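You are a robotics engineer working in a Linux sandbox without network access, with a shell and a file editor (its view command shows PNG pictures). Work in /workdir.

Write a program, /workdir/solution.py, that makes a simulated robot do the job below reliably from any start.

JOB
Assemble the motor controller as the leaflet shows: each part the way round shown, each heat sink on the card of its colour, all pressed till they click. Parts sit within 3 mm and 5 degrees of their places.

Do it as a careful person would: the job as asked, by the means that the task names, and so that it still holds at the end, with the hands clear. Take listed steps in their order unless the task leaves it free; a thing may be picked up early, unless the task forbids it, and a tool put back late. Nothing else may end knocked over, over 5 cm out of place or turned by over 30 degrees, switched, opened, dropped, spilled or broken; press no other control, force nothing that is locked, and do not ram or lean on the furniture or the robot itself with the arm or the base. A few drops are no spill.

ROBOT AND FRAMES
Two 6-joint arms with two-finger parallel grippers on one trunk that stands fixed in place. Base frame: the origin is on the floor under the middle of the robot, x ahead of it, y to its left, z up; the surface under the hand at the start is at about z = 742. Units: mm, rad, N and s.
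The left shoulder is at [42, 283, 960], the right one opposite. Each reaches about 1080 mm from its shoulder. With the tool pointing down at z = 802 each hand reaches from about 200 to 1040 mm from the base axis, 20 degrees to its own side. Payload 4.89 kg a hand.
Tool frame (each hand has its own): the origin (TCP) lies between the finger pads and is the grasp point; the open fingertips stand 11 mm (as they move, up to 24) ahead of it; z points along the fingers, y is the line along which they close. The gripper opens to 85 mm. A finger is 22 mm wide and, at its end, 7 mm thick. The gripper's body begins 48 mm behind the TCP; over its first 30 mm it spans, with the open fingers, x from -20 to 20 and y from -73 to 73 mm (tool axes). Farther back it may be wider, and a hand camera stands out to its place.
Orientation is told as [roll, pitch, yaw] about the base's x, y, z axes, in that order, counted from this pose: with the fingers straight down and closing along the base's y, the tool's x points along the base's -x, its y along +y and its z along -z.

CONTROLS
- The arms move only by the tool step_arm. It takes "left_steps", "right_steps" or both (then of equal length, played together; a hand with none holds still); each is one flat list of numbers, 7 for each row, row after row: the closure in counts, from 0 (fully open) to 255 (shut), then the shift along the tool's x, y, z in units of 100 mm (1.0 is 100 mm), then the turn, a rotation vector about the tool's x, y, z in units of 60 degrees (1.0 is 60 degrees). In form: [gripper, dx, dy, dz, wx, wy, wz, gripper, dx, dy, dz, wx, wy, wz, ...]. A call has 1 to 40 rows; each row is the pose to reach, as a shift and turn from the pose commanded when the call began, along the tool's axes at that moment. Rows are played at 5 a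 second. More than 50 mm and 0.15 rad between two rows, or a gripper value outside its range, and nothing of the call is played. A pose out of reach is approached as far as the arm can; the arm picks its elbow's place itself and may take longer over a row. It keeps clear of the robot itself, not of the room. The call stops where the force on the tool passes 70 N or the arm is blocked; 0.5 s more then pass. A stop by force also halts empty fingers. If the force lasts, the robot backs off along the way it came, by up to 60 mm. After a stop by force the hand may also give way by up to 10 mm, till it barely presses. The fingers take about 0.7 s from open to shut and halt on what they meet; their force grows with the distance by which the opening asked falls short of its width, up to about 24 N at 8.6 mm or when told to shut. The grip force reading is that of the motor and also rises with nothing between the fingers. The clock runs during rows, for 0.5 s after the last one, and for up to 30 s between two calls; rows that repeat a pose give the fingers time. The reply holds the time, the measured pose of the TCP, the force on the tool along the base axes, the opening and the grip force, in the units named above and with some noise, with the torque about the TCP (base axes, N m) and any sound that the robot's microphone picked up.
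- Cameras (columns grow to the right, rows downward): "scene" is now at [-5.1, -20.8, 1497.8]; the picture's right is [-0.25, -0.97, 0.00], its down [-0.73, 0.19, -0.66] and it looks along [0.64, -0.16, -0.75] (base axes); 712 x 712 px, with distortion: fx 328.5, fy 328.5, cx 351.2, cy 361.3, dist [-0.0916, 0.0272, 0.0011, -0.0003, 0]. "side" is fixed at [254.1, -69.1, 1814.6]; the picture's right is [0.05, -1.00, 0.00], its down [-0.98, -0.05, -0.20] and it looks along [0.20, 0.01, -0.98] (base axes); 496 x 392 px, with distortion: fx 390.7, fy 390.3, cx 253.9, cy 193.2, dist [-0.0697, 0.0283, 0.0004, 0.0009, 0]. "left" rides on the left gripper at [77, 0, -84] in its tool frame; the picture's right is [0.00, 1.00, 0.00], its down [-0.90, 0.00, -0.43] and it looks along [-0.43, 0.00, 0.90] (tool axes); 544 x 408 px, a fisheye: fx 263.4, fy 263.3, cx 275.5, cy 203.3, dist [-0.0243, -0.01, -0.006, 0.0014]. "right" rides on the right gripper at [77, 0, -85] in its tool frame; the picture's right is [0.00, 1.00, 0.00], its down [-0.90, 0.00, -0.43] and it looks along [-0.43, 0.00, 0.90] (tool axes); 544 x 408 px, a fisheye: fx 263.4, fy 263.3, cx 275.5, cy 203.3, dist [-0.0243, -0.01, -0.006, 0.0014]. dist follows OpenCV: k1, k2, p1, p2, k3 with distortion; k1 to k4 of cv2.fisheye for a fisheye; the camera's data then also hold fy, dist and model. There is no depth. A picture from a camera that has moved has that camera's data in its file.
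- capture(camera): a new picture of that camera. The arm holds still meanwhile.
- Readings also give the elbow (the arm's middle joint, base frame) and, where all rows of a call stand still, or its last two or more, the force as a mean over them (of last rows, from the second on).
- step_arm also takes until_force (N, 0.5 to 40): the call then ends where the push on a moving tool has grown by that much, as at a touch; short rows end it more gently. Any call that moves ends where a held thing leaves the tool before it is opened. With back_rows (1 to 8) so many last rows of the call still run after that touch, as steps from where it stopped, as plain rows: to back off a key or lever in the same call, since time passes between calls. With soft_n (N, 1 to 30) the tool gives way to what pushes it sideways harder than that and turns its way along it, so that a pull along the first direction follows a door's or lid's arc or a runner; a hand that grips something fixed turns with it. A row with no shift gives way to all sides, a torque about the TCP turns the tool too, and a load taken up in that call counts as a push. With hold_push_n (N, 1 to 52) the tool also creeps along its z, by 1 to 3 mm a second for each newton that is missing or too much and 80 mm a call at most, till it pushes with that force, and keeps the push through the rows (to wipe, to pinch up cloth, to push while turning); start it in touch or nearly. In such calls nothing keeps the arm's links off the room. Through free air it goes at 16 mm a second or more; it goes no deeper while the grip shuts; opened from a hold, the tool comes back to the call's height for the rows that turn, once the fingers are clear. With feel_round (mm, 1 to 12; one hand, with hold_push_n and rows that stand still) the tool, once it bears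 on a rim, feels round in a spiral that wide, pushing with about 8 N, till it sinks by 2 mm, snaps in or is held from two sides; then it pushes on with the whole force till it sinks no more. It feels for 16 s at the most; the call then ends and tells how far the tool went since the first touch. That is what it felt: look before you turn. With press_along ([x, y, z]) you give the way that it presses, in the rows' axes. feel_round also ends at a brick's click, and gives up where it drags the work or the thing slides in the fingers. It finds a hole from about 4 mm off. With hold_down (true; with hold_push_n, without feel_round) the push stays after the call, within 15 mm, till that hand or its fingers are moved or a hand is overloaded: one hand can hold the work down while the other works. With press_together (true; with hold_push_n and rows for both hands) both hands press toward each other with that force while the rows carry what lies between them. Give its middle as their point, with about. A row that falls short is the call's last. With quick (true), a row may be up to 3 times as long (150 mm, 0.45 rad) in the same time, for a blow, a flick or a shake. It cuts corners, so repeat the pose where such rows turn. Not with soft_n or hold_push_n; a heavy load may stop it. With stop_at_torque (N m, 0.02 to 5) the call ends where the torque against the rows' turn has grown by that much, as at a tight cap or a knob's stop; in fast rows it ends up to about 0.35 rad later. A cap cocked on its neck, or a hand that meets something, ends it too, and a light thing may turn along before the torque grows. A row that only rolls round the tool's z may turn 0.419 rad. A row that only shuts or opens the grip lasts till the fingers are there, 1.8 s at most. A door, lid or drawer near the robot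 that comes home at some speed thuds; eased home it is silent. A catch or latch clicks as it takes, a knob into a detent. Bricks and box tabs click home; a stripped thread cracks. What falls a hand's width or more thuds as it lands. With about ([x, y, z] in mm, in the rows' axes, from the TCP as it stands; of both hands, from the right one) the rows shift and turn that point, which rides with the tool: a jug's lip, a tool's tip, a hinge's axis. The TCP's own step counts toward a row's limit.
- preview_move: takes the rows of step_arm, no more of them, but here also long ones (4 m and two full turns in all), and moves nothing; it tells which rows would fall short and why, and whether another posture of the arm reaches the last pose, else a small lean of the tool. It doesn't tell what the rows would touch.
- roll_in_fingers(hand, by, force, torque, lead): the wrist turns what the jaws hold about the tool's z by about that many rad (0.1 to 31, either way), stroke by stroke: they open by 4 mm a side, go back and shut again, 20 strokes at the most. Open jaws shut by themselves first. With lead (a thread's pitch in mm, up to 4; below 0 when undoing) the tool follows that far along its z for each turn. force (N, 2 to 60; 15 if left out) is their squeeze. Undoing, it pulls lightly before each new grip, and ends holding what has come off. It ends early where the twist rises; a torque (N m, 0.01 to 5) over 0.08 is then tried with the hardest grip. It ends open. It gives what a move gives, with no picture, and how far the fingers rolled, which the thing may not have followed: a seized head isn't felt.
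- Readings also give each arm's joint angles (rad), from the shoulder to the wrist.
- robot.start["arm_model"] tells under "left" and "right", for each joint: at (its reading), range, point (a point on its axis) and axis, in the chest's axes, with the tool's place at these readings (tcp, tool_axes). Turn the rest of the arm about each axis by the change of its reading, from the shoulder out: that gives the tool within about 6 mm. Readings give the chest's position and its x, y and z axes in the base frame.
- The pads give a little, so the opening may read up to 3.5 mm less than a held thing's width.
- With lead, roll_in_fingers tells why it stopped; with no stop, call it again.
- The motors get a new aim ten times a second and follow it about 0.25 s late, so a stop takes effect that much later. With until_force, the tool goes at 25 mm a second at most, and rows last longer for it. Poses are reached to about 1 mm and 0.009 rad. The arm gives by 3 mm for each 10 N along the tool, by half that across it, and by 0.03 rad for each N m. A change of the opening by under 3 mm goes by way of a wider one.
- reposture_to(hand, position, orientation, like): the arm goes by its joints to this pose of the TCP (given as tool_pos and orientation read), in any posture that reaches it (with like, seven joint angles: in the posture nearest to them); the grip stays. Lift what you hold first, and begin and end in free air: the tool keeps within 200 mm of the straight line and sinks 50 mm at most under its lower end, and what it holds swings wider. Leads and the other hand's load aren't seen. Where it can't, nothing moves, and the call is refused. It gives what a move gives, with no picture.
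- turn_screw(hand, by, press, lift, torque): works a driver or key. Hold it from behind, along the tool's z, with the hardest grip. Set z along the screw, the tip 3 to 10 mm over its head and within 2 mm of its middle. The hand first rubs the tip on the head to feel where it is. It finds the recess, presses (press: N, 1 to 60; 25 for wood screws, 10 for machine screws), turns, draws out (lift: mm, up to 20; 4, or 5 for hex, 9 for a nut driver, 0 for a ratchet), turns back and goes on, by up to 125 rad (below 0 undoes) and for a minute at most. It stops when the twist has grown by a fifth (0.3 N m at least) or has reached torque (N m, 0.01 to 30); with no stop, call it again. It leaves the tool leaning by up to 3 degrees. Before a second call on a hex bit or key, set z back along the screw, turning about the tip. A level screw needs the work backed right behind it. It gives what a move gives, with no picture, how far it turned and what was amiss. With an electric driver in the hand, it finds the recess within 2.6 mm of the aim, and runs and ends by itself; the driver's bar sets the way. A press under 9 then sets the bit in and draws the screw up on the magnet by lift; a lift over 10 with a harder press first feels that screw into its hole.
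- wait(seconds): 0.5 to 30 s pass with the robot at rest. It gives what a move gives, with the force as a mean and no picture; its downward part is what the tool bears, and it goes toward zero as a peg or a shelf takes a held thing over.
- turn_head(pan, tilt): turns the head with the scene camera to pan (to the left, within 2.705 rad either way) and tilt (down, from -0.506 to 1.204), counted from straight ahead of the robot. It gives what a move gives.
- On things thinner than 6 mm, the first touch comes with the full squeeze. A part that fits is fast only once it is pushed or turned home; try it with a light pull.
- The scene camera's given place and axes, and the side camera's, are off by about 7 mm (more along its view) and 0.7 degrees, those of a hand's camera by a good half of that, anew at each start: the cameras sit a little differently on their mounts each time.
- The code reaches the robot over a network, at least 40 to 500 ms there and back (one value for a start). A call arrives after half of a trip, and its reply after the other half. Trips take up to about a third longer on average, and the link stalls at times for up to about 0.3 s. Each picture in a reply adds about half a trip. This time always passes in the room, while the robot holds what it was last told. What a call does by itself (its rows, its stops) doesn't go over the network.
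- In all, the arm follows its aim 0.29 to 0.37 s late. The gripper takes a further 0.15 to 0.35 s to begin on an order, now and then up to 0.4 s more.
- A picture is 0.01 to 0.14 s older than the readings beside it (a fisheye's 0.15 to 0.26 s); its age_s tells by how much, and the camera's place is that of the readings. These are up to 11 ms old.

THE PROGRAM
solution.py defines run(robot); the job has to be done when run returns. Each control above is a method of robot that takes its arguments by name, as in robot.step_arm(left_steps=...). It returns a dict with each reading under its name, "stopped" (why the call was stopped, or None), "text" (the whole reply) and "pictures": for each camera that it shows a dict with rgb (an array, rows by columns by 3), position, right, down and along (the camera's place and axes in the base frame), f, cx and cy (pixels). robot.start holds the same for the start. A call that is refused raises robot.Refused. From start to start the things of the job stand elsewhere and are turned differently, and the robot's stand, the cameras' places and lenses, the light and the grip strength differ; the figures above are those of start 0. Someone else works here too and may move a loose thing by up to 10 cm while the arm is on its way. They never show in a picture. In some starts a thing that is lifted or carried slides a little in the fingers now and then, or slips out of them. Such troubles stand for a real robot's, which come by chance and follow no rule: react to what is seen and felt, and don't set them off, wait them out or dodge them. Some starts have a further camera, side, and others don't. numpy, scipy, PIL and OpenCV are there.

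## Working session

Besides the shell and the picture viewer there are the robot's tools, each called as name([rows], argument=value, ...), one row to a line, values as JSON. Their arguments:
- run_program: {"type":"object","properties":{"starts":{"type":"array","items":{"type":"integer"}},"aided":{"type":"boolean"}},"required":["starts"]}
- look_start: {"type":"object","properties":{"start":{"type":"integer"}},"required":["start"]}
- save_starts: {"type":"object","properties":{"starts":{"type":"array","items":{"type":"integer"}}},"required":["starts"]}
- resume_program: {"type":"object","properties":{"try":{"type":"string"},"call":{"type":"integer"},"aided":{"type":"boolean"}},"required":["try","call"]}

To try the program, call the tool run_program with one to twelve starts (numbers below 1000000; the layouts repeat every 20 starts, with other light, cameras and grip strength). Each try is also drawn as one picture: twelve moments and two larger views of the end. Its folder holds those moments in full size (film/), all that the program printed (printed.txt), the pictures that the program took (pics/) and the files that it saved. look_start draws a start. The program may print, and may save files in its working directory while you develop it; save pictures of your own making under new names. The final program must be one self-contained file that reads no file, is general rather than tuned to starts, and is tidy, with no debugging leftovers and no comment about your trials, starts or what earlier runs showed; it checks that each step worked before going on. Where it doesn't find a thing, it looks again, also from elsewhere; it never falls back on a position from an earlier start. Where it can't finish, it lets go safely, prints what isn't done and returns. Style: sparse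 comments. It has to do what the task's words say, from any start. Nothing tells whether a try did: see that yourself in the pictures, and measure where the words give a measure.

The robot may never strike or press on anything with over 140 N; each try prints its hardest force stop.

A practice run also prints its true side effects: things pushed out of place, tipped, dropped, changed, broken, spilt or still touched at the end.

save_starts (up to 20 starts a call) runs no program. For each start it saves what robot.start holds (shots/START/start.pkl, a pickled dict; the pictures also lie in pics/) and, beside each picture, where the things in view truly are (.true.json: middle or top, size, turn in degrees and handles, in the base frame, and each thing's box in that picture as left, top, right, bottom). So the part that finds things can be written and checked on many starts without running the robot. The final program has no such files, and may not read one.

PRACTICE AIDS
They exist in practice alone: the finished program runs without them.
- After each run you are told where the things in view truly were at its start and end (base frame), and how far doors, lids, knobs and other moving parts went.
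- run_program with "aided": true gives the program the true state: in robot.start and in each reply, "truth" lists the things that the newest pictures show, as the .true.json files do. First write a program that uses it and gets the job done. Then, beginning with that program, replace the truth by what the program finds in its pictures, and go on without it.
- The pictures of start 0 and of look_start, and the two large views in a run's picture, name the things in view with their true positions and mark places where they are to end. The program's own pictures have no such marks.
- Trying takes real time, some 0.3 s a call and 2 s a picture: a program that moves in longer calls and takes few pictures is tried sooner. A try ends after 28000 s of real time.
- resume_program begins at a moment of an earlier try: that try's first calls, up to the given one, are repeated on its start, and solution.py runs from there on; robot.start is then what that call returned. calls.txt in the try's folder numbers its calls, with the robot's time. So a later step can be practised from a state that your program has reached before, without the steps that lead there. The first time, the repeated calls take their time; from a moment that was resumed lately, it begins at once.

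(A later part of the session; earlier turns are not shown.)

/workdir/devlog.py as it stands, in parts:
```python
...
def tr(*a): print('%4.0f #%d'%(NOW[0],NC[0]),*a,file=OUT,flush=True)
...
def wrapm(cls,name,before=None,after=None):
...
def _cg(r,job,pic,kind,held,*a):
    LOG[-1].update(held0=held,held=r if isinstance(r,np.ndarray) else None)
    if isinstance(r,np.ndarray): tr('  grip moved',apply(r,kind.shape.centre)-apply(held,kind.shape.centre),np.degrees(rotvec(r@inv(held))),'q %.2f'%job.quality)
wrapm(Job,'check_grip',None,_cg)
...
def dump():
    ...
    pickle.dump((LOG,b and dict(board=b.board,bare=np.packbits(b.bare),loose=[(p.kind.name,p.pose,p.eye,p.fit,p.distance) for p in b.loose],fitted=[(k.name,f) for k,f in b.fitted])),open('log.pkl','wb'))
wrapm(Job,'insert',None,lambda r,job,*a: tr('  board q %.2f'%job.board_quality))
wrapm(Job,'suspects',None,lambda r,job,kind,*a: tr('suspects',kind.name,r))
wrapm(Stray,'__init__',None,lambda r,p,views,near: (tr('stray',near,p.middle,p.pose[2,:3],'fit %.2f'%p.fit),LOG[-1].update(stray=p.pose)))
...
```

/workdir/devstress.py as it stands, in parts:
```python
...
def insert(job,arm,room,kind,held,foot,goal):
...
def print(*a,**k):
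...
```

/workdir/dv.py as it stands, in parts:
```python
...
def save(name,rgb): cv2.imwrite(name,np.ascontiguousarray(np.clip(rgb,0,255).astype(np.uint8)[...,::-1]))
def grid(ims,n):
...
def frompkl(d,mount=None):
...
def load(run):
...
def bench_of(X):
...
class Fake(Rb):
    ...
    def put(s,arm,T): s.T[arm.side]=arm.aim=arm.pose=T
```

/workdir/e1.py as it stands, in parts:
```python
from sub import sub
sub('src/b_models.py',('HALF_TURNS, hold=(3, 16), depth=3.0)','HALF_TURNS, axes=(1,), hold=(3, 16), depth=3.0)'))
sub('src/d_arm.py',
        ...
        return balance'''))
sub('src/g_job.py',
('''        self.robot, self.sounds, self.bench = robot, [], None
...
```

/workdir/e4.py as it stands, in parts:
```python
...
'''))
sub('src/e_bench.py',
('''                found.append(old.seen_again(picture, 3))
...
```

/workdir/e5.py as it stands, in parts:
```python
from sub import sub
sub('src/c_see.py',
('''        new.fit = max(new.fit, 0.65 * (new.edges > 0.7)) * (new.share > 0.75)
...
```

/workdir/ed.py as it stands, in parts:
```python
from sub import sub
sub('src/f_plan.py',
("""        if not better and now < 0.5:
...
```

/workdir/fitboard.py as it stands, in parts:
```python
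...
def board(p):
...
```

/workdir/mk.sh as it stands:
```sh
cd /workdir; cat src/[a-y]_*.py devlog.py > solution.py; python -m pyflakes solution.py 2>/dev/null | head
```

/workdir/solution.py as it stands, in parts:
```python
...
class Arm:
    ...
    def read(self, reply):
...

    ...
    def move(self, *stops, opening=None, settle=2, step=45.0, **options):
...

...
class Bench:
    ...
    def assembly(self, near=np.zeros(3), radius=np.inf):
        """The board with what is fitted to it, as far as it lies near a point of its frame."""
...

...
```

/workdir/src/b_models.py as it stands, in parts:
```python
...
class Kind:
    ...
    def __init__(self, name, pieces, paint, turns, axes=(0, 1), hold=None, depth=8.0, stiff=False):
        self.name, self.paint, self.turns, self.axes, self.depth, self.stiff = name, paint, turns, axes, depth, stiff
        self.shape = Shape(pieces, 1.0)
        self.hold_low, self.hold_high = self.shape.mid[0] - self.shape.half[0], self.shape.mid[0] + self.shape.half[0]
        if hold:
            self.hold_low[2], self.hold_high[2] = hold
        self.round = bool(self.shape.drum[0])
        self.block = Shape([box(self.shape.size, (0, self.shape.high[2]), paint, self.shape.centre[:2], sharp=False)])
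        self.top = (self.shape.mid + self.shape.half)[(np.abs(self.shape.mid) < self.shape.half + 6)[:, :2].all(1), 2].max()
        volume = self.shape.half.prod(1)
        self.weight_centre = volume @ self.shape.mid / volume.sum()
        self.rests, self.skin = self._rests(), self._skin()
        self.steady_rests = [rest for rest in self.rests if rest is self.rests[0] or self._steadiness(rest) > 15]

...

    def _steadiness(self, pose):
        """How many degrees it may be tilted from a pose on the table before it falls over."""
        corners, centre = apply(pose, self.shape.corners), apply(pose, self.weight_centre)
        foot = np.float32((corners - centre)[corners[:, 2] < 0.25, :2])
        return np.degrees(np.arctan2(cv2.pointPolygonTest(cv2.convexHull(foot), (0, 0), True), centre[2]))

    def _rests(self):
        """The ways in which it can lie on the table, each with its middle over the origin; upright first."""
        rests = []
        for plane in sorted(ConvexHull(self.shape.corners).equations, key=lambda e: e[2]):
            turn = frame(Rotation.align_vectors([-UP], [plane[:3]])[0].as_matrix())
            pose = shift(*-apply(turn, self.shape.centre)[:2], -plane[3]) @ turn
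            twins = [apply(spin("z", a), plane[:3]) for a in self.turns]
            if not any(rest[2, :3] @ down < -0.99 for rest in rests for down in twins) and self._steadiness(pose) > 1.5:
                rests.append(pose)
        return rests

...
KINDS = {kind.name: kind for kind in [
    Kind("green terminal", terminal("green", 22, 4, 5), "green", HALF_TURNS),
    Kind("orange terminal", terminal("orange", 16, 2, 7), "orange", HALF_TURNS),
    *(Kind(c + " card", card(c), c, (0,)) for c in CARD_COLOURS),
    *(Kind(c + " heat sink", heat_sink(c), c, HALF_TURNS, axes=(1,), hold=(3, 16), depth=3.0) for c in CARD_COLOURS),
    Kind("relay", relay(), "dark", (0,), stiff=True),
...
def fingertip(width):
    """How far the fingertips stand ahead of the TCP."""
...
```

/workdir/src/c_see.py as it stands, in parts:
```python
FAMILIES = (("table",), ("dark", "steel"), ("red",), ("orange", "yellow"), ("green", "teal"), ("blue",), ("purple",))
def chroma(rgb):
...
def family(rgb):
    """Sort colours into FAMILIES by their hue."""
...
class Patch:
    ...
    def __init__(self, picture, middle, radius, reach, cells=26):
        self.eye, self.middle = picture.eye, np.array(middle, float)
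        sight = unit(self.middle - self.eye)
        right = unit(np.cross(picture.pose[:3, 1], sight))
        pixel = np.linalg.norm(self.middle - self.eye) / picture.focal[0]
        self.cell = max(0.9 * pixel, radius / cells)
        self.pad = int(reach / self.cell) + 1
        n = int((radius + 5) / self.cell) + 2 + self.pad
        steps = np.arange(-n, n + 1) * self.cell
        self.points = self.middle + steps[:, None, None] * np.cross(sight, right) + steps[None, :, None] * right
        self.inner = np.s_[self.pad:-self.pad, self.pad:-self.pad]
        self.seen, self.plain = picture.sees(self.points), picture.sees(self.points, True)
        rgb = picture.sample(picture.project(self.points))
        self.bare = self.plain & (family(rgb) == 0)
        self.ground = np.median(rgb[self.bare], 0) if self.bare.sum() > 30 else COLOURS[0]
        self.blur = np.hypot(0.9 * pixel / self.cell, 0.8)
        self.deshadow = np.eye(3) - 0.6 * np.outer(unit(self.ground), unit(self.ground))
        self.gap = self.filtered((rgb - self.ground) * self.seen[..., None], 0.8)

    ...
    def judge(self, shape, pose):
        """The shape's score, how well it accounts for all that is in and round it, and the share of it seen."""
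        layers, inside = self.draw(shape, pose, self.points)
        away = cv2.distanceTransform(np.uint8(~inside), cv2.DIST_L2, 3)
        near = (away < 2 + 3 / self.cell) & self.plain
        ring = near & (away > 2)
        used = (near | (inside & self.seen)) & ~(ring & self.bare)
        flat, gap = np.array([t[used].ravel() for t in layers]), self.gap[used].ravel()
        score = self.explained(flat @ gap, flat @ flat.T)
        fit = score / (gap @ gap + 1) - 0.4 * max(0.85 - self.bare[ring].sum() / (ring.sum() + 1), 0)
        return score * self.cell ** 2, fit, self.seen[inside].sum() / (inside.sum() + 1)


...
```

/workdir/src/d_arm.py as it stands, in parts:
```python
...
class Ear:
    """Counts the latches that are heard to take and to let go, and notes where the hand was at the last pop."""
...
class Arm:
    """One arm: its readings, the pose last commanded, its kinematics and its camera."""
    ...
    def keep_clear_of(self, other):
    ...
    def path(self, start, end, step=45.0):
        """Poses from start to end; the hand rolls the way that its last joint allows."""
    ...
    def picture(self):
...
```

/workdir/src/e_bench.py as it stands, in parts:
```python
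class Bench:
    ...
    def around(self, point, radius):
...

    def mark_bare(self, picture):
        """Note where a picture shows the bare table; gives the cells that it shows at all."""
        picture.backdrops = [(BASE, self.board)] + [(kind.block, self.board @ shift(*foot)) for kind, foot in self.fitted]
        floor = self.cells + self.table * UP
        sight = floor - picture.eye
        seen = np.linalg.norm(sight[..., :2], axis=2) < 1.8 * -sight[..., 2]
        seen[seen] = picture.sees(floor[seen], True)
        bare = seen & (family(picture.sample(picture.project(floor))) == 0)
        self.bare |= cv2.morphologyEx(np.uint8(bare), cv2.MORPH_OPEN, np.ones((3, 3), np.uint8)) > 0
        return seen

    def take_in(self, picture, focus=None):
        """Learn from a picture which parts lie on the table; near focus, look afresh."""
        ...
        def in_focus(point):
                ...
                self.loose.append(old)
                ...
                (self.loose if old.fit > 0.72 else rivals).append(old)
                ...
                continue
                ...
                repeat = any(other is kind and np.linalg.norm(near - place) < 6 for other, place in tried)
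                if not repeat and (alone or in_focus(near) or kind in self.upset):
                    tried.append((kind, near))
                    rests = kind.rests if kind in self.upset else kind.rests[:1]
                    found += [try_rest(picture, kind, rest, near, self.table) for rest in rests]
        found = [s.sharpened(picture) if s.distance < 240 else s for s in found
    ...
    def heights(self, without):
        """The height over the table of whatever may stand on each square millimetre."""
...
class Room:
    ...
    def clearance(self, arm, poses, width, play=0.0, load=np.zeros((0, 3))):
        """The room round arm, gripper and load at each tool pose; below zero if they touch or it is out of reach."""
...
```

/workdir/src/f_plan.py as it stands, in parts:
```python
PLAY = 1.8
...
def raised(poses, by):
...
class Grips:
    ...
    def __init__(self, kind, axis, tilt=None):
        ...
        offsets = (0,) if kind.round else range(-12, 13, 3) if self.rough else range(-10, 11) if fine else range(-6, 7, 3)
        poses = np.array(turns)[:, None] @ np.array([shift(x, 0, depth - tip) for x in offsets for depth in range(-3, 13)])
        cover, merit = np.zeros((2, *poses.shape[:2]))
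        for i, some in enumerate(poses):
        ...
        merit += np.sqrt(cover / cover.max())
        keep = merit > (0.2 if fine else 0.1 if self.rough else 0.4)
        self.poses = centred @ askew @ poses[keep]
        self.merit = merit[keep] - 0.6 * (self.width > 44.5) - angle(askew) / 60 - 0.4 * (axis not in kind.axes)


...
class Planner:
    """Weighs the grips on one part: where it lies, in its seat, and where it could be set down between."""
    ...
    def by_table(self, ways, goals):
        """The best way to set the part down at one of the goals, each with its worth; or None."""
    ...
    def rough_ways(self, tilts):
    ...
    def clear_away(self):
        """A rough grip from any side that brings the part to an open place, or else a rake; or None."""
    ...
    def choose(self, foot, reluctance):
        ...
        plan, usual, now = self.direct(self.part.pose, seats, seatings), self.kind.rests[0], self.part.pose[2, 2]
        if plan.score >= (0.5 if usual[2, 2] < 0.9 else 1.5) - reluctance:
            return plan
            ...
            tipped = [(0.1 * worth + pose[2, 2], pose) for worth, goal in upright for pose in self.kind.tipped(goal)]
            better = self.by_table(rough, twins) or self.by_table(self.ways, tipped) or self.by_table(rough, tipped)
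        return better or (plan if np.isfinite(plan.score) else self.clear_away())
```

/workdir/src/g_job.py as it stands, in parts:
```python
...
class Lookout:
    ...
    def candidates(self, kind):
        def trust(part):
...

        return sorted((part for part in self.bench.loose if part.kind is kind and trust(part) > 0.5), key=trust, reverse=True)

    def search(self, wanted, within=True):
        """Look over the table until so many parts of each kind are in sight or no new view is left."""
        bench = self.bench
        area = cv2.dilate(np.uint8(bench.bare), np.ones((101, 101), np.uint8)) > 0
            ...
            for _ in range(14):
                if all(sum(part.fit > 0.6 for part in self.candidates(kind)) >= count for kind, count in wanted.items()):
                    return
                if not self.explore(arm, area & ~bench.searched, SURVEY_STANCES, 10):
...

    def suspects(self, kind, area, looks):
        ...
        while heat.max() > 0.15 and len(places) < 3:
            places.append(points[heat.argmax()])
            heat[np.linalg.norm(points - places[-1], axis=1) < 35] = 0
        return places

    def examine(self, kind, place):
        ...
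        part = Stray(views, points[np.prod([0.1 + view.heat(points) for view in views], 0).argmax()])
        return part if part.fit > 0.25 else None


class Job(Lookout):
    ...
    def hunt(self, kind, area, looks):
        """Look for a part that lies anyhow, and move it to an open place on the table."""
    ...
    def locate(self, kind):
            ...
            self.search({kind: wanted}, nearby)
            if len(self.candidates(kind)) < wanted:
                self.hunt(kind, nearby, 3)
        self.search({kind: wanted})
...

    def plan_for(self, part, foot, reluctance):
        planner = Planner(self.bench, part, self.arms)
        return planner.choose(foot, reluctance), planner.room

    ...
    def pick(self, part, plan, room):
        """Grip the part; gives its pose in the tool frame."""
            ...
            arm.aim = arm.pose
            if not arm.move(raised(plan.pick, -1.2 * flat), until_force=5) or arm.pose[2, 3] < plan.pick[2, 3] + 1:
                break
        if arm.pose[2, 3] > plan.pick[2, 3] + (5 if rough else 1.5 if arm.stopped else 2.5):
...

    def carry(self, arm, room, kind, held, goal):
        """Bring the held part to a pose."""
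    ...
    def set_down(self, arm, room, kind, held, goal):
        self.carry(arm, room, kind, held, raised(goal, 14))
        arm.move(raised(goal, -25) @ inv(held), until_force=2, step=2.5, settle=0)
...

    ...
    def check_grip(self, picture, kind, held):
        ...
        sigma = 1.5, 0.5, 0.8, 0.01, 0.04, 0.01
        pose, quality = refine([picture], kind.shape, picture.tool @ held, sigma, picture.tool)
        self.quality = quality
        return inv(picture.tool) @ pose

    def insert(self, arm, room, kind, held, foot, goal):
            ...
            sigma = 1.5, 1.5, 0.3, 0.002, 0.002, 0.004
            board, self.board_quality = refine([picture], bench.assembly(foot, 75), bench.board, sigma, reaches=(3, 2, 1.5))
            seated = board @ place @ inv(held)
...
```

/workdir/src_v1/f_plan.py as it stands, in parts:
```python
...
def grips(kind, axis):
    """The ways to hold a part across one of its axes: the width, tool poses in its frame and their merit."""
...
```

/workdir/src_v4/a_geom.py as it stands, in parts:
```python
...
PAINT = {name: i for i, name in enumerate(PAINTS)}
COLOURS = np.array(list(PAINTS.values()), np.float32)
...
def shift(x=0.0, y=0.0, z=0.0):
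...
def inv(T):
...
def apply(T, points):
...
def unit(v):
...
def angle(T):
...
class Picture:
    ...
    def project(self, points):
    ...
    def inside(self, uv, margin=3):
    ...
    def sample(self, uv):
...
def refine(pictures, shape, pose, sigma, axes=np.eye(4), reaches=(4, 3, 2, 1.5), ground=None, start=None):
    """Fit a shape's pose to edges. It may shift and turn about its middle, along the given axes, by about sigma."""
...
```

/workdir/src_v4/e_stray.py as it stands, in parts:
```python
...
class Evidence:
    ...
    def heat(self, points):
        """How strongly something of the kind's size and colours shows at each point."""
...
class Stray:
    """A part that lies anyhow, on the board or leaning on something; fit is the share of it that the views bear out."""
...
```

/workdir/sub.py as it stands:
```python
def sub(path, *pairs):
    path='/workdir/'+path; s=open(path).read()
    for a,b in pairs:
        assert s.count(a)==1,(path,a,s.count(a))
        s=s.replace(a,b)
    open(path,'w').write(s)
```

```bash
cd /workdir && python - <<'EOF'
from sub import sub
sub('src/c_see.py',
 ('''        rgb = picture.sample(picture.project(self.points))
        self.bare = self.plain & (family(rgb) == 0)
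''','''        rgb = picture.sample(picture.project(self.points))
        self.tint, self.family = chroma(rgb), family(rgb)
        self.bare = self.plain & (self.family == 0)
'''),
 ('''        return score * self.cell ** 2, fit, self.seen[inside].sum() / (inside.sum() + 1)
''','''        fit -= 0.5 * self.has_kindred_hue(shape.paint[0], inside & self.plain)
        return score * self.cell ** 2, fit, self.seen[inside].sum() / (inside.sum() + 1)

    def has_kindred_hue(self, paint, mask):
        """Whether what lies in the mask is yellow for orange, teal for green, or the other way round."""
        index = family(COLOURS)[paint]
        paints, mask = [PAINT[name] for name in FAMILIES[index]], mask & (self.family == index)
        if index < 2 or paint not in paints or mask.sum() < 10:
            return False
        return paints[(unit(chroma(COLOURS[paints])) @ self.tint[mask].mean(0)).argmax()] != paint
'''))
sub('src/e_bench.py',
 ('''    def mark_bare(self, picture):''','''    def could_fall_to(self, point, radius):
        """Whether a point is near the board, or on ground that was once seen bare; other things lie elsewhere."""
        ground = self.bare[self.around(point, 8)]
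        return np.linalg.norm(point - self.board[:3, 3]) < radius or ground.sum() > 0.7 * ground.size

    def recall(self, part):
        """A part on its end can look alike from both sides; one that was just set down there lies as it was put."""
        for goal in self.set_downs[-1:]:
            middle = apply(goal, part.kind.shape.centre)
            if abs(goal[2, 2]) < 0.1 and goal[:3, 2] @ part.pose[:3, 2] < -0.9 and np.linalg.norm(middle - part.middle) < 8:
                part.pose, part.middle = goal, middle

    def mark_bare(self, picture):'''),
 ('''                if not repeat and (alone or in_focus(near) or kind in self.upset):
                    tried.append((kind, near))
                    rests = kind.rests if kind in self.upset else kind.rests[:1]
''','''                fallen = kind in self.upset and self.could_fall_to(near, 380)
                if not repeat and (alone or in_focus(near) or fallen):
                    tried.append((kind, near))
                    rests = kind.rests if fallen else kind.rests[:1]
'''))
sub('src/f_plan.py',
 ('''        if plan.score >= (0.5 if usual''','''        reluctance *= 1 if self.part.lies_as_usual else 0.25
        if plan.score >= (0.5 if usual'''))
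sub('src/g_job.py',
 ('''        return sorted((part for part in self.bench.loose if part.kind is kind and trust(part) > 0.5), key=trust, reverse=True)
''','''        return sorted((part for part in self.bench.loose if part.kind is kind and trust(part) > 0.5), key=trust, reverse=True)

    def in_sight(self, wanted):
        return all(sum(part.fit > 0.6 for part in self.candidates(kind)) >= count for kind, count in wanted.items())
'''),
 ('''                if all(sum(part.fit > 0.6 for part in self.candidates(kind)) >= count for kind, count in wanted.items()):
''','''                if self.in_sight(wanted):
'''),
 ('''            if len(self.candidates(kind)) < wanted:
                self.hunt(kind, nearby, 3)''','''            if not self.in_sight({kind: wanted}):
                self.hunt(kind, nearby, 3)'''),
 ('''            places.append(points[heat.argmax()])
            heat[np.linalg.norm(points - places[-1], axis=1) < 35] = 0
''','''            place = points[heat.argmax()]
            places += [place] * int(bench.could_fall_to(place, 200))
            heat[np.linalg.norm(points - place, axis=1) < 35] = 0
'''),
 ('''        return part if part.fit > 0.25 else None''','''        return part if part.fit > 0.25 and bench.could_fall_to(part.middle, 200) else None'''),
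 ('''        planner = Planner(self.bench, part, self.arms)
        return planner.choose''','''        self.bench.recall(part)
        planner = Planner(self.bench, part, self.arms)
        return planner.choose'''),
 ('self.carry(arm, room, kind, held, raised(goal, 14))','self.carry(arm, room, kind, held, raised(goal, 40))'))
EOF
cat > t47.py <<'EOF'
from dv import *
LOG,X=load('039_start205')
S=[(i,d['part'],d['stray'],d['fitted'],d['call']) for i,d in enumerate(LOG) if 'stray' in d]
pic=frompkl(LOG[200]); b=bench_of(X); b.loose=[]; b.fitted=[]; b.upset={KINDS['orange terminal']}; b.take_in(pic,np.array([364,-220,750.])); print([(p.kind.name,p.middle,round(p.fit,2)) for p in b.loose])
pickle.dump((S,X),open('/tmp/strays.pkl','wb'))
EOF
python t47.py
cat > t48.py <<'EOF'
from dv import *
S,X=pickle.load(open('/tmp/strays.pkl','rb'))
rb=Fake(205,False); ear=Ear(); R,L=Arm(rb,'right',ear),Arm(rb,'left',ear); R.keep_clear_of(L); L.keep_clear_of(R); R.calibrated=True
for i,name,pose,fitted,call in S:
    if call not in (301,398,516,1472,1480,1726): continue
    b=bench_of(X); b.loose=[]; b.fitted=[(KINDS[n],f) for n,f in fitted]
    p=Stray.__new__(Stray); p.kind=KINDS[name]; p.pose=pose; p.middle=apply(pose,p.kind.shape.centre); p.eye=p.middle+(0,0,200); p.fit=.5
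    t=time.time(); pl=Planner(b,p,[R,L]); r=pl.clear_away()
    top=apply(pose,p.kind.shape.corners)[:,2].max()
    print(call,name,p.middle,'top %.1f'%top,r and 'sc %.2f w %.0f lean %.0f tilt %.0f tip %s'%(r.score,r.width,np.degrees(np.arccos(-r.pick[2,2])),angle(r.grips.square),apply(r.pick,[0,0,fingertip(r.width)])),'%.0f s'%(time.time()-t))
EOF
python t48.py
```

```text
[('yellow fuse', array([ 365.19, -217.86,  751.44]), np.float64(0.5)), ('relay', array([ 579.35, -370.02,  755.99]), np.float64(0.9)), ('purple heat sink', array([ 424.42, -200.43,  749.94]), np.float64(0.79))]
301 green terminal [ 659.57 -207.36  771.54] top 779.9 None 2 s
398 green terminal [ 659.54 -207.08  771.58] top 781.7 None 1 s
516 green terminal [ 655.64 -208.93  770.52] top 783.7 None 2 s
1472 relay [ 586.74 -231.12  770.6 ] top 778.9 None 2 s
1480 relay [ 604.3  -184.69  776.02] top 788.9 None 1 s
1726 relay [ 604.16 -184.66  775.62] top 788.1 None 1 s
```

```bash
cd /workdir && python - <<'EOF'
from sub import sub
sub('src/b_models.py',
 ('''    def _steadiness(self, pose):
        """How many degrees it may be tilted from a pose on the table before it falls over."""
        corners, centre = apply(pose, self.shape.corners), apply(pose, self.weight_centre)
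        foot = np.float32((corners - centre)[corners[:, 2] < 0.25, :2])
        return np.degrees(np.arctan2(cv2.pointPolygonTest(cv2.convexHull(foot), (0, 0), True), centre[2]))
''','''    def _stands(self, pose, margin, tilt=0):
        """Whether its weight falls so far inside what it stands on, even if it is tilted by so many degrees."""
        corners, centre = apply(pose, self.shape.corners), apply(pose, self.weight_centre)
        foot = cv2.convexHull(np.float32((corners - centre)[corners[:, 2] < 0.25, :2]))
        return cv2.pointPolygonTest(foot, (0, 0), True) > margin + centre[2] * np.tan(np.radians(tilt))
'''),
 ('self._steadiness(pose) > 1.5:','self._stands(pose, 0.7):'),
 ('[rest for rest in self.rests if rest is self.rests[0] or self._steadiness(rest) > 15]','[rest for rest in self.rests if self._stands(rest, 0, 15)]'))
EOF
python - <<'EOF'
import sys; sys.path.insert(0,'/workdir')
from dv import *
for n,k in KINDS.items():
    if 'purple' in n or 'blue' in n or 'yellow' in n: continue
    print(n,[tuple(np.round(r[2,:3],2).tolist()) for r in k.rests],len(k.steady_rests),k.steady_rests[0] is k.rests[0])
EOF
python t47.py; grep -E "fuse" runs/039_start205/trace.txt | grep -v "TROUBLE" | head -3 | cut -c1-600
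cat > t49.py <<'EOF'
from dv import *
S,X=pickle.load(open('/tmp/strays.pkl','rb'))
rb=Fake(205,False); ear=Ear(); R,L=Arm(rb,'right',ear),Arm(rb,'left',ear); R.keep_clear_of(L); L.keep_clear_of(R); R.calibrated=True
ims=[]
for i,name,pose,fitted,call in S:
    if call not in (301,1472,1480): continue
    b=bench_of(X); b.loose=[]; b.fitted=[(KINDS[n],f) for n,f in fitted]
    p=Stray.__new__(Stray); p.kind=KINDS[name]; p.pose=pose; p.middle=apply(pose,p.kind.shape.centre); p.eye=p.middle+(0,0,200); p.fit=.5
    pl=Planner(b,p,[R,L]); h=b.heights(p); c=(p.middle[:2]-b.corner).astype(int)
    im=cv2.applyColorMap(np.uint8(np.clip((h[c[0]-45:c[0]+45,c[1]-45:c[1]+45]-20)*8,0,255)),cv2.COLORMAP_VIRIDIS)[...,::-1]; im=cv2.resize(im,None,fx=4,fy=4,interpolation=0).copy()
    for blk in apply(pose,p.kind.shape.corners).reshape(-1,8,3)[:3]: cv2.polylines(im,[cv2.convexHull(np.int32((blk[:,1::-1]-b.corner[::-1]-c[::-1]+45)*4))],True,(255,0,0),1)
    ims.append(im)
    for tilt in itertools.product((0,-18,18),repeat=2):
      for arm,g in pl.rough_ways([tilt]):
        if arm is L: continue
        P=pose@g.poses; P=P[P[:,2,2]<-0.3]
        need=[next((u for u in range(0,14) if (pl.room.clearance(R,raised(P,u),g.width,pl_)>=1).any()),99) for pl_ in (PLAY,0)]
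        print(call,tilt,'w %.0f n %d'%(g.width,len(P)),'raise needed',need,end=' | ')
      print()
save('o.png',grid(ims,3))
EOF
python t49.py
```

```text
green terminal [(0.0, 0.0, 1.0), (-1.0, 0.0, 0.0), (0.0, 1.0, 0.0), (0.0, -0.02, -1.0)] 3 True
orange terminal [(0.0, 0.0, 1.0), (-1.0, 0.0, 0.0), (0.0, 1.0, 0.0), (-0.03, 0.0, -1.0)] 3 True
red card [(0.0, 0.0, 1.0), (0.0, 0.92, 0.38), (0.0, -0.92, 0.38), (0.0, -0.98, -0.2), (0.0, 0.07, -1.0)] 2 True
red heat sink [(0.0, 0.0, 1.0), (1.0, 0.0, 0.0), (0.0, 1.0, 0.0), (-0.0, 0.0, -1.0)] 4 True
relay [(0.0, 0.0, 1.0), (-1.0, 0.0, 0.0), (0.0, 1.0, 0.0), (0.0, -1.0, 0.0), (1.0, 0.0, 0.0), (0.0, 0.03, -1.0)] 6 True
red fuse [(0.0, 1.0, 0.05), (-1.0, 0.0, 0.02), (-0.0, 0.0, -1.0)] 2 True
display [(0.0, 0.0, 1.0), (0.0, 0.97, 0.26), (0.0, -0.97, 0.26), (-0.0, 0.0, -1.0)] 2 True
processor [(0.0, 0.0, 1.0), (0.0, 0.99, 0.15), (0.0, -0.99, 0.15), (0.0, -1.0, 0.0), (0.0, 1.0, 0.0), (-0.07, 0.0, -1.0)] 2 True
knob [(0.0, 0.0, 1.0), (0.0, 1.0, 0.0), (-0.0, 0.0, -1.0)] 3 True
[('yellow fuse', array([ 363.94, -222.8 ,  744.01]), 1), ('relay', array([ 579.35, -370.02,  755.99]), np.float64(0.9)), ('purple heat sink', array([ 424.42, -200.43,  749.94]), np.float64(0.79))]
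  74 #20 loose [('red card', 712, 81, 0.89), ('red heat sink', 718, 14, 0.94), ('orange terminal', 531, -348, 0.89), ('relay', 581, -369, 0.89), ('relay', 650, -446, 0.88), ('knob', 482, -182, 0.9), ('purple card', 423, -88, 0.89), ('purple heat sink', 429, -206, 0.93), ('blue card', 770, -148, 0.88), ('green terminal', 468, -22, 0.9), ('red fuse', 778, -249, 0.87), ('relay', 736, -208, 0.93), ('display', 770, -29, 0.74), ('yellow fuse', 368, -219, 0.68), ('processor', 489, -98, 0.74), ('green terminal', 402, -331, 0.91), ('blue heat sink', 532, 129, 0.97), ('green terminal', 744, -521, 0.88),
301 (0, 0) w 24 n 3772 raise needed [3, 3] | 301 (0, 0) w 23 n 2444 raise needed [6, 6] | 
301 (0, -18) w 27 n 1470 raise needed [9, 9] | 301 (0, -18) w 29 n 828 raise needed [6, 6] | 
301 (0, 18) w 27 n 1470 raise needed [8, 7] | 301 (0, 18) w 29 n 918 raise needed [6, 6] | 
301 (-18, 0) w 29 n 1510 raise needed [3, 3] | 301 (-18, 0) w 26 n 888 raise needed [99, 99] | 
301 (-18, -18) w 32 n 1144 raise needed [3, 3] | 301 (-18, -18) w 32 n 734 raise needed [99, 99] | 
301 (-18, 18) w 32 n 1156 raise needed [8, 7] | 301 (-18, 18) w 32 n 734 raise needed [99, 99] | 
301 (18, 0) w 29 n 1510 raise needed [5, 5] | 301 (18, 0) w 26 n 888 raise needed [5, 5] | 
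301 (18, -18) w 32 n 1286 raise needed [99, 99] | 301 (18, -18) w 32 n 734 raise needed [4, 4] | 
301 (18, 18) w 32 n 1144 raise needed [12, 11] | 301 (18, 18) w 32 n 808 raise needed [6, 6] | 
1472 (0, 0) w 24 n 3730 raise needed [1, 0] | 1472 (0, 0) w 30 n 2728 raise needed [1, 1] | 
1472 (0, -18) w 28 n 1438 raise needed [9, 7] | 1472 (0, -18) w 36 n 744 raise needed [1, 1] | 
1472 (0, 18) w 28 n 1438 raise needed [12, 10] | 1472 (0, 18) w 36 n 744 raise needed [1, 1] | 
1472 (-18, 0) w 32 n 1372 raise needed [9, 9] | 1472 (-18, 0) w 34 n 888 raise needed [10, 10] | 
1472 (-18, -18) w 35 n 1298 raise needed [11, 10] | 1472 (-18, -18) w 39 n 638 raise needed [9, 9] | 
1472 (-18, 18) w 35 n 1298 raise needed [10, 10] | 1472 (-18, 18) w 39 n 638 raise needed [11, 11] | 
1472 (18, 0) w 32 n 1372 raise needed [7, 7] | 1472 (18, 0) w 34 n 888 raise needed [11, 10] | 
1472 (18, -18) w 35 n 1298 raise needed [9, 7] | 1472 (18, -18) w 39 n 638 raise needed [8, 7] | 
1472 (18, 18) w 35 n 1298 raise needed [13, 13] | 1472 (18, 18) w 39 n 638 raise needed [11, 9] | 
1480 (0, 0) w 24 n 3736 raise needed [6, 5] | 1480 (0, 0) w 30 n 2728 raise needed [6, 5] | 
1480 (0, -18) w 28 n 1278 raise needed [99, 99] | 1480 (0, -18) w 36 n 826 raise needed [10, 10] | 
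1480 (0, 18) w 28 n 1580 raise needed [4, 4] | 1480 (0, 18) w 36 n 826 raise needed [99, 99] | 
1480 (-18, 0) w 32 n 1372 raise needed [3, 2] | 1480 (-18, 0) w 34 n 1004 raise needed [99, 99] | 
1480 (-18, -18) w 35 n 1148 raise needed [11, 10] | 1480 (-18, -18) w 39 n 682 raise needed [99, 99] | 
1480 (-18, 18) w 35 n 1176 raise needed [2, 2] | 1480 (-18, 18) w 39 n 620 raise needed [99, 99] | 
1480 (18, 0) w 32 n 1388 raise needed [99, 99] | 1480 (18, 0) w 34 n 914 raise needed [3, 2] | 
1480 (18, -18) w 35 n 1148 raise needed [99, 99] | 1480 (18, -18) w 39 n 620 raise needed [7, 6] | 
1480 (18, 18) w 35 n 1320 raise needed [10, 10] | 1480 (18, 18) w 39 n 682 raise needed [7, 7] | 
```

View /workdir/o.png

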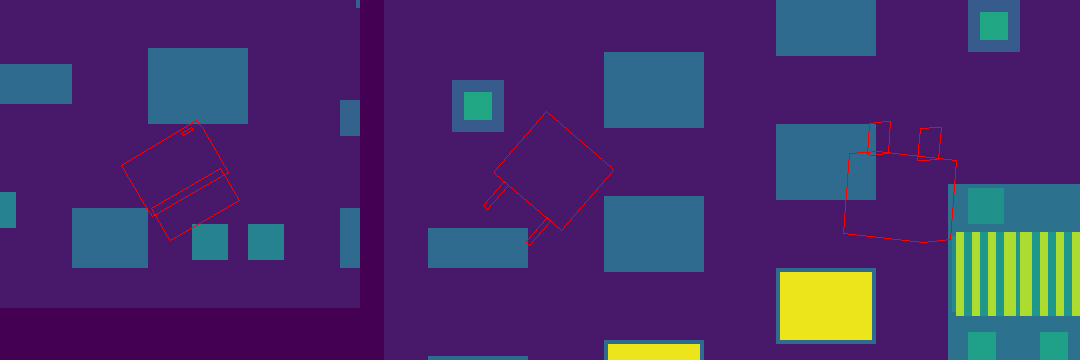

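```bash
cd /workdir && python - <<'EOF'
from sub import sub
sub('src/f_plan.py',
 ('''        poses = np.array(turns)[:, None] @ np.array([shift(x, 0, depth - tip) for x in offsets for depth in range(-3, 13)])
''','''        depths = (*range(-9, 5), 6, 8, 10, 12) if self.rough else range(-3, 13)
        poses = np.array(turns)[:, None] @ np.array([shift(x, 0, depth - tip) for x in offsets for depth in depths])
'''),
 ('''        keep = merit > (0.2 if fine else 0.1 if self.rough else 0.4)
''','''        keep = cover > 0.02 * cover.max() if self.rough else merit > (0.2 if fine else 0.4)
'''))
EOF
python t48.py
```

```text
301 green terminal [ 659.57 -207.36  771.54] top 779.9 sc 1.76 w 24 lean 2 tilt 0 tip [ 657.05 -208.77  774.65] 3 s
398 green terminal [ 659.54 -207.08  771.58] top 781.7 sc 1.40 w 29 lean 5 tilt 18 tip [ 650.76 -209.35  775.41] 1 s
516 green terminal [ 655.64 -208.93  770.52] top 783.7 sc -0.12 w 21 lean 35 tilt 18 tip [ 654.55 -212.78  776.27] 2 s
1472 relay [ 586.74 -231.12  770.6 ] top 778.9 sc 1.99 w 30 lean 2 tilt 0 tip [ 586.59 -231.18  776.6 ] 3 s
1480 relay [ 604.3  -184.69  776.02] top 788.9 sc 1.38 w 35 lean 8 tilt 25 tip [ 595.69 -187.05  773.73] 1 s
1726 relay [ 604.16 -184.66  775.62] top 788.1 sc 1.38 w 35 lean 8 tilt 25 tip [ 595.48 -187.08  773.68] 1 s
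```

```bash
cd /workdir && python - <<'EOF'
from sub import sub
sub('src/f_plan.py',
 ('better = self.by_table(rough, twins) or self.by_table(self.ways, tipped) or self.by_table(rough, tipped)',
  'better = self.by_table(self.ways, tipped) or self.by_table(rough, twins) or self.by_table(rough, tipped)'))
sub('src/g_job.py',
 ('''            if not arm.move(raised(plan.pick, -1.2 * flat), until_force=5) or arm.pose[2, 3] < plan.pick[2, 3] + 1:
''','''            deeper = 2.5 if rough else 1.2 * flat
            if not arm.move(raised(plan.pick, -deeper), until_force=5) or arm.pose[2, 3] < plan.pick[2, 3] + 1:
'''),
 ('''        pose, quality = refine([picture], kind.shape, picture.tool @ held, sigma, picture.tool)
        self.quality = quality
        return inv(picture.tool) @ pose
''','''        return inv(picture.tool) @ refine([picture], kind.shape, picture.tool @ held, sigma, picture.tool)[0]
'''),
 ('board, self.board_quality = refine([picture], bench.assembly(foot, 75), bench.board, sigma, reaches=(3, 2, 1.5))',
  'board = refine([picture], bench.assembly(foot, 75), bench.board, sigma, reaches=(3, 2, 1.5))[0]'))
sub('devlog.py',(",'q %.2f'%job.quality",""),("wrapm(Job,'insert',None,lambda r,job,*a: tr('  board q %.2f'%job.board_quality))\n",""))
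EOF
cat > mkfinal.sh <<'EOF'
cd /workdir; cat src/[a-y]_*.py > solution.py; python -c "import ast;ast.parse(open('solution.py').read())"
EOF
sh mkfinal.sh; awk 'length>120{print FILENAME":"FNR": "length": "$0}' src/*.py | cut -c1-220; grep -n "#" solution.py; grep -n "start=None\|start)" src/a_geom.py
```

```text
src/b_models.py:23: 121:         pieces += [box((12.2, 12.2), (0, 6.9), "steel", at), box((6, 6), (6.9, 17), "steel", at, drum=True, sharp=False)]
src/b_models.py:94: 124:         self.top = (self.shape.mid + self.shape.half)[(np.abs(self.shape.mid) < self.shape.half + 6)[:, :2].all(1), 2].max()
src/c_see.py:81: 124:         return [self.filtered(layer.reshape(points.shape), self.blur) for layer in layers], inside.reshape(points.shape[:2])
src/c_see.py:222: 125:     masks = [((colour == 1) & (rgb[..., 1] < 90), ("dark",)), *((colour == i, FAMILIES[i]) for i in range(1, len(FAMILIES)))]
src/c_see.py:232: 121:     """Fit the board's pose and the camera's place on the hand to pictures of the board; also gives the fit's quality."""
src/e_bench.py:23: 123:         pieces = BOARD.pieces[1:] + [(np.add(p[0], foot), *p[1:]) for kind, foot in self.fitted for p in kind.shape.pieces]
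src/e_bench.py:24: 121:         return Shape(BOARD.pieces[:1] + [p for p in pieces if np.linalg.norm(np.subtract(p[0], near)[:2]) < radius], 2.0)
src/e_bench.py:27: 130:         return [(BOARD, self.board), (BASE, self.board), *((kind.shape, self.board @ shift(*foot)) for kind, foot in self.fitted),
src/e_bench.py:45: 124:             if abs(goal[2, 2]) < 0.1 and goal[:3, 2] @ part.pose[:3, 2] < -0.9 and np.linalg.norm(middle - part.middle) < 8:
src/e_bench.py:50: 122:         picture.backdrops = [(BASE, self.board)] + [(kind.block, self.board @ shift(*foot)) for kind, foot in self.fitted]
src/e_bench.py:71: 121:             elif not self.shows_well(picture, old.middle + 0.7 * (old.kind.block.corners - old.kind.shape.centre)).all():
src/e_bench.py:122: 129:         _, labels, stats, _ = cv2.connectedComponentsWithStats(cv2.morphologyEx(free, cv2.MORPH_OPEN, np.ones((9, 9), np.uint8)))
src/e_bench.py:136: 122:         blocks = [block for shape, pose in self.things(without) for block in apply(pose, shape.corners).reshape(-1, 8, 3)]
src/e_bench.py:149: 124:         self.gaps = np.stack([cv2.convertScaleAbs(cv2.distanceTransform(np.uint8(heights < level), cv2.DIST_L2, 5), alpha=2)
src/e_stray.py:8: 121:     return 3 * np.log1p((off @ np.float32(np.linalg.inv(spread)) * off).sum(-1) / 3) + 0.5 * np.linalg.slogdet(spread)[1]
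src/f_plan.py:26: 132:         faces = half * [[(a, side, b) for a in across for b in np.linspace(-1, 1, 9)] for side in ((-1, 1) if self.rough else (0,))]
src/f_plan.py:29: 122:         offsets = (0,) if kind.round else range(-12, 13, 3) if self.rough else range(-10, 11) if fine else range(-6, 7, 3)
src/f_plan.py:86: 126:         score[ok] = 0.1 * np.minimum(room, 4) + 0.2 * spare - (1.2 if seated else 0.5) * (lean[ok] / 60) ** 2 - lean[ok] / 300
src/f_plan.py:91: 123:         picks = np.array([pose @ spin("z", turn) @ grips.poses for turn in (self.kind.turns if self.kind.round else (0,))])
src/f_plan.py:110: 124:             scores = scores + seating + 0.02 * np.array([((seat @ grips.poses) * picks)[:, :3, 0].sum(1) for seat in seats])
src/f_plan.py:170: 123:                         score = 1.1 + 0.4 * way @ toward + 0.05 * min(room, 8) - (pitch / 60) ** 2 - self.bother(arm, pick)
src/f_plan.py:192: 125:         goals = [spot @ spin("z", yaw) @ rest for spot in self.clear_spots(3) for yaw in range(0, 360, 45) for rest in rests]
src/f_plan.py:193: 125:         goals = [(max(self.direct(goal, seats, seatings).score, goal[2, 2] - 4 if goal[2, 2] > now + 0.5 else -np.inf), goal)
src/g_job.py:36: 131:             routes += [[start, end], [start, hub @ tool((0, 0, 0), heading(start @ frame(TOOL_DOWN))), end], [start, *turned, end]]
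src/g_job.py:85: 123:             gain *= (1 + 0.1 * view[:3, 0] @ arm.aim[:3, 0]) / (1 + np.linalg.norm(places - arm.aim[:3, 3], axis=2) / 3000)
src/g_job.py:157: 126:         return sorted((part for part in self.bench.loose if part.kind is kind and trust(part) > 0.5), key=trust, reverse=True)
src/g_job.py:199: 125:         poses = np.array([tool(place, yaw, pitch) @ shift(0, 0, -85) for yaw in range(0, 360, 20) for pitch in (-12, 5, 25)])
src/g_job.py:212: 126:         points = np.concatenate([level_grid(place - 24, place + 24, bench.table + height, 2.0) for height in range(3, 55, 3)])
441:# The leaflet's steps in order: each part and where its foot ends up in the board's frame.
524:    # Where blue is burnt out, take it from the other two as on the way from white to the table's colour.
1038:        # What is not known to be bare may rise away from the robot as the leaflet does; walls stand round the table.
1779:                # The fingertips draw back as they open, which would lift the part if the hand did not push.
265:def refine(pictures, shape, pose, sigma, axes=np.eye(4), reaches=(4, 3, 2, 1.5), ground=None, start=None):
```

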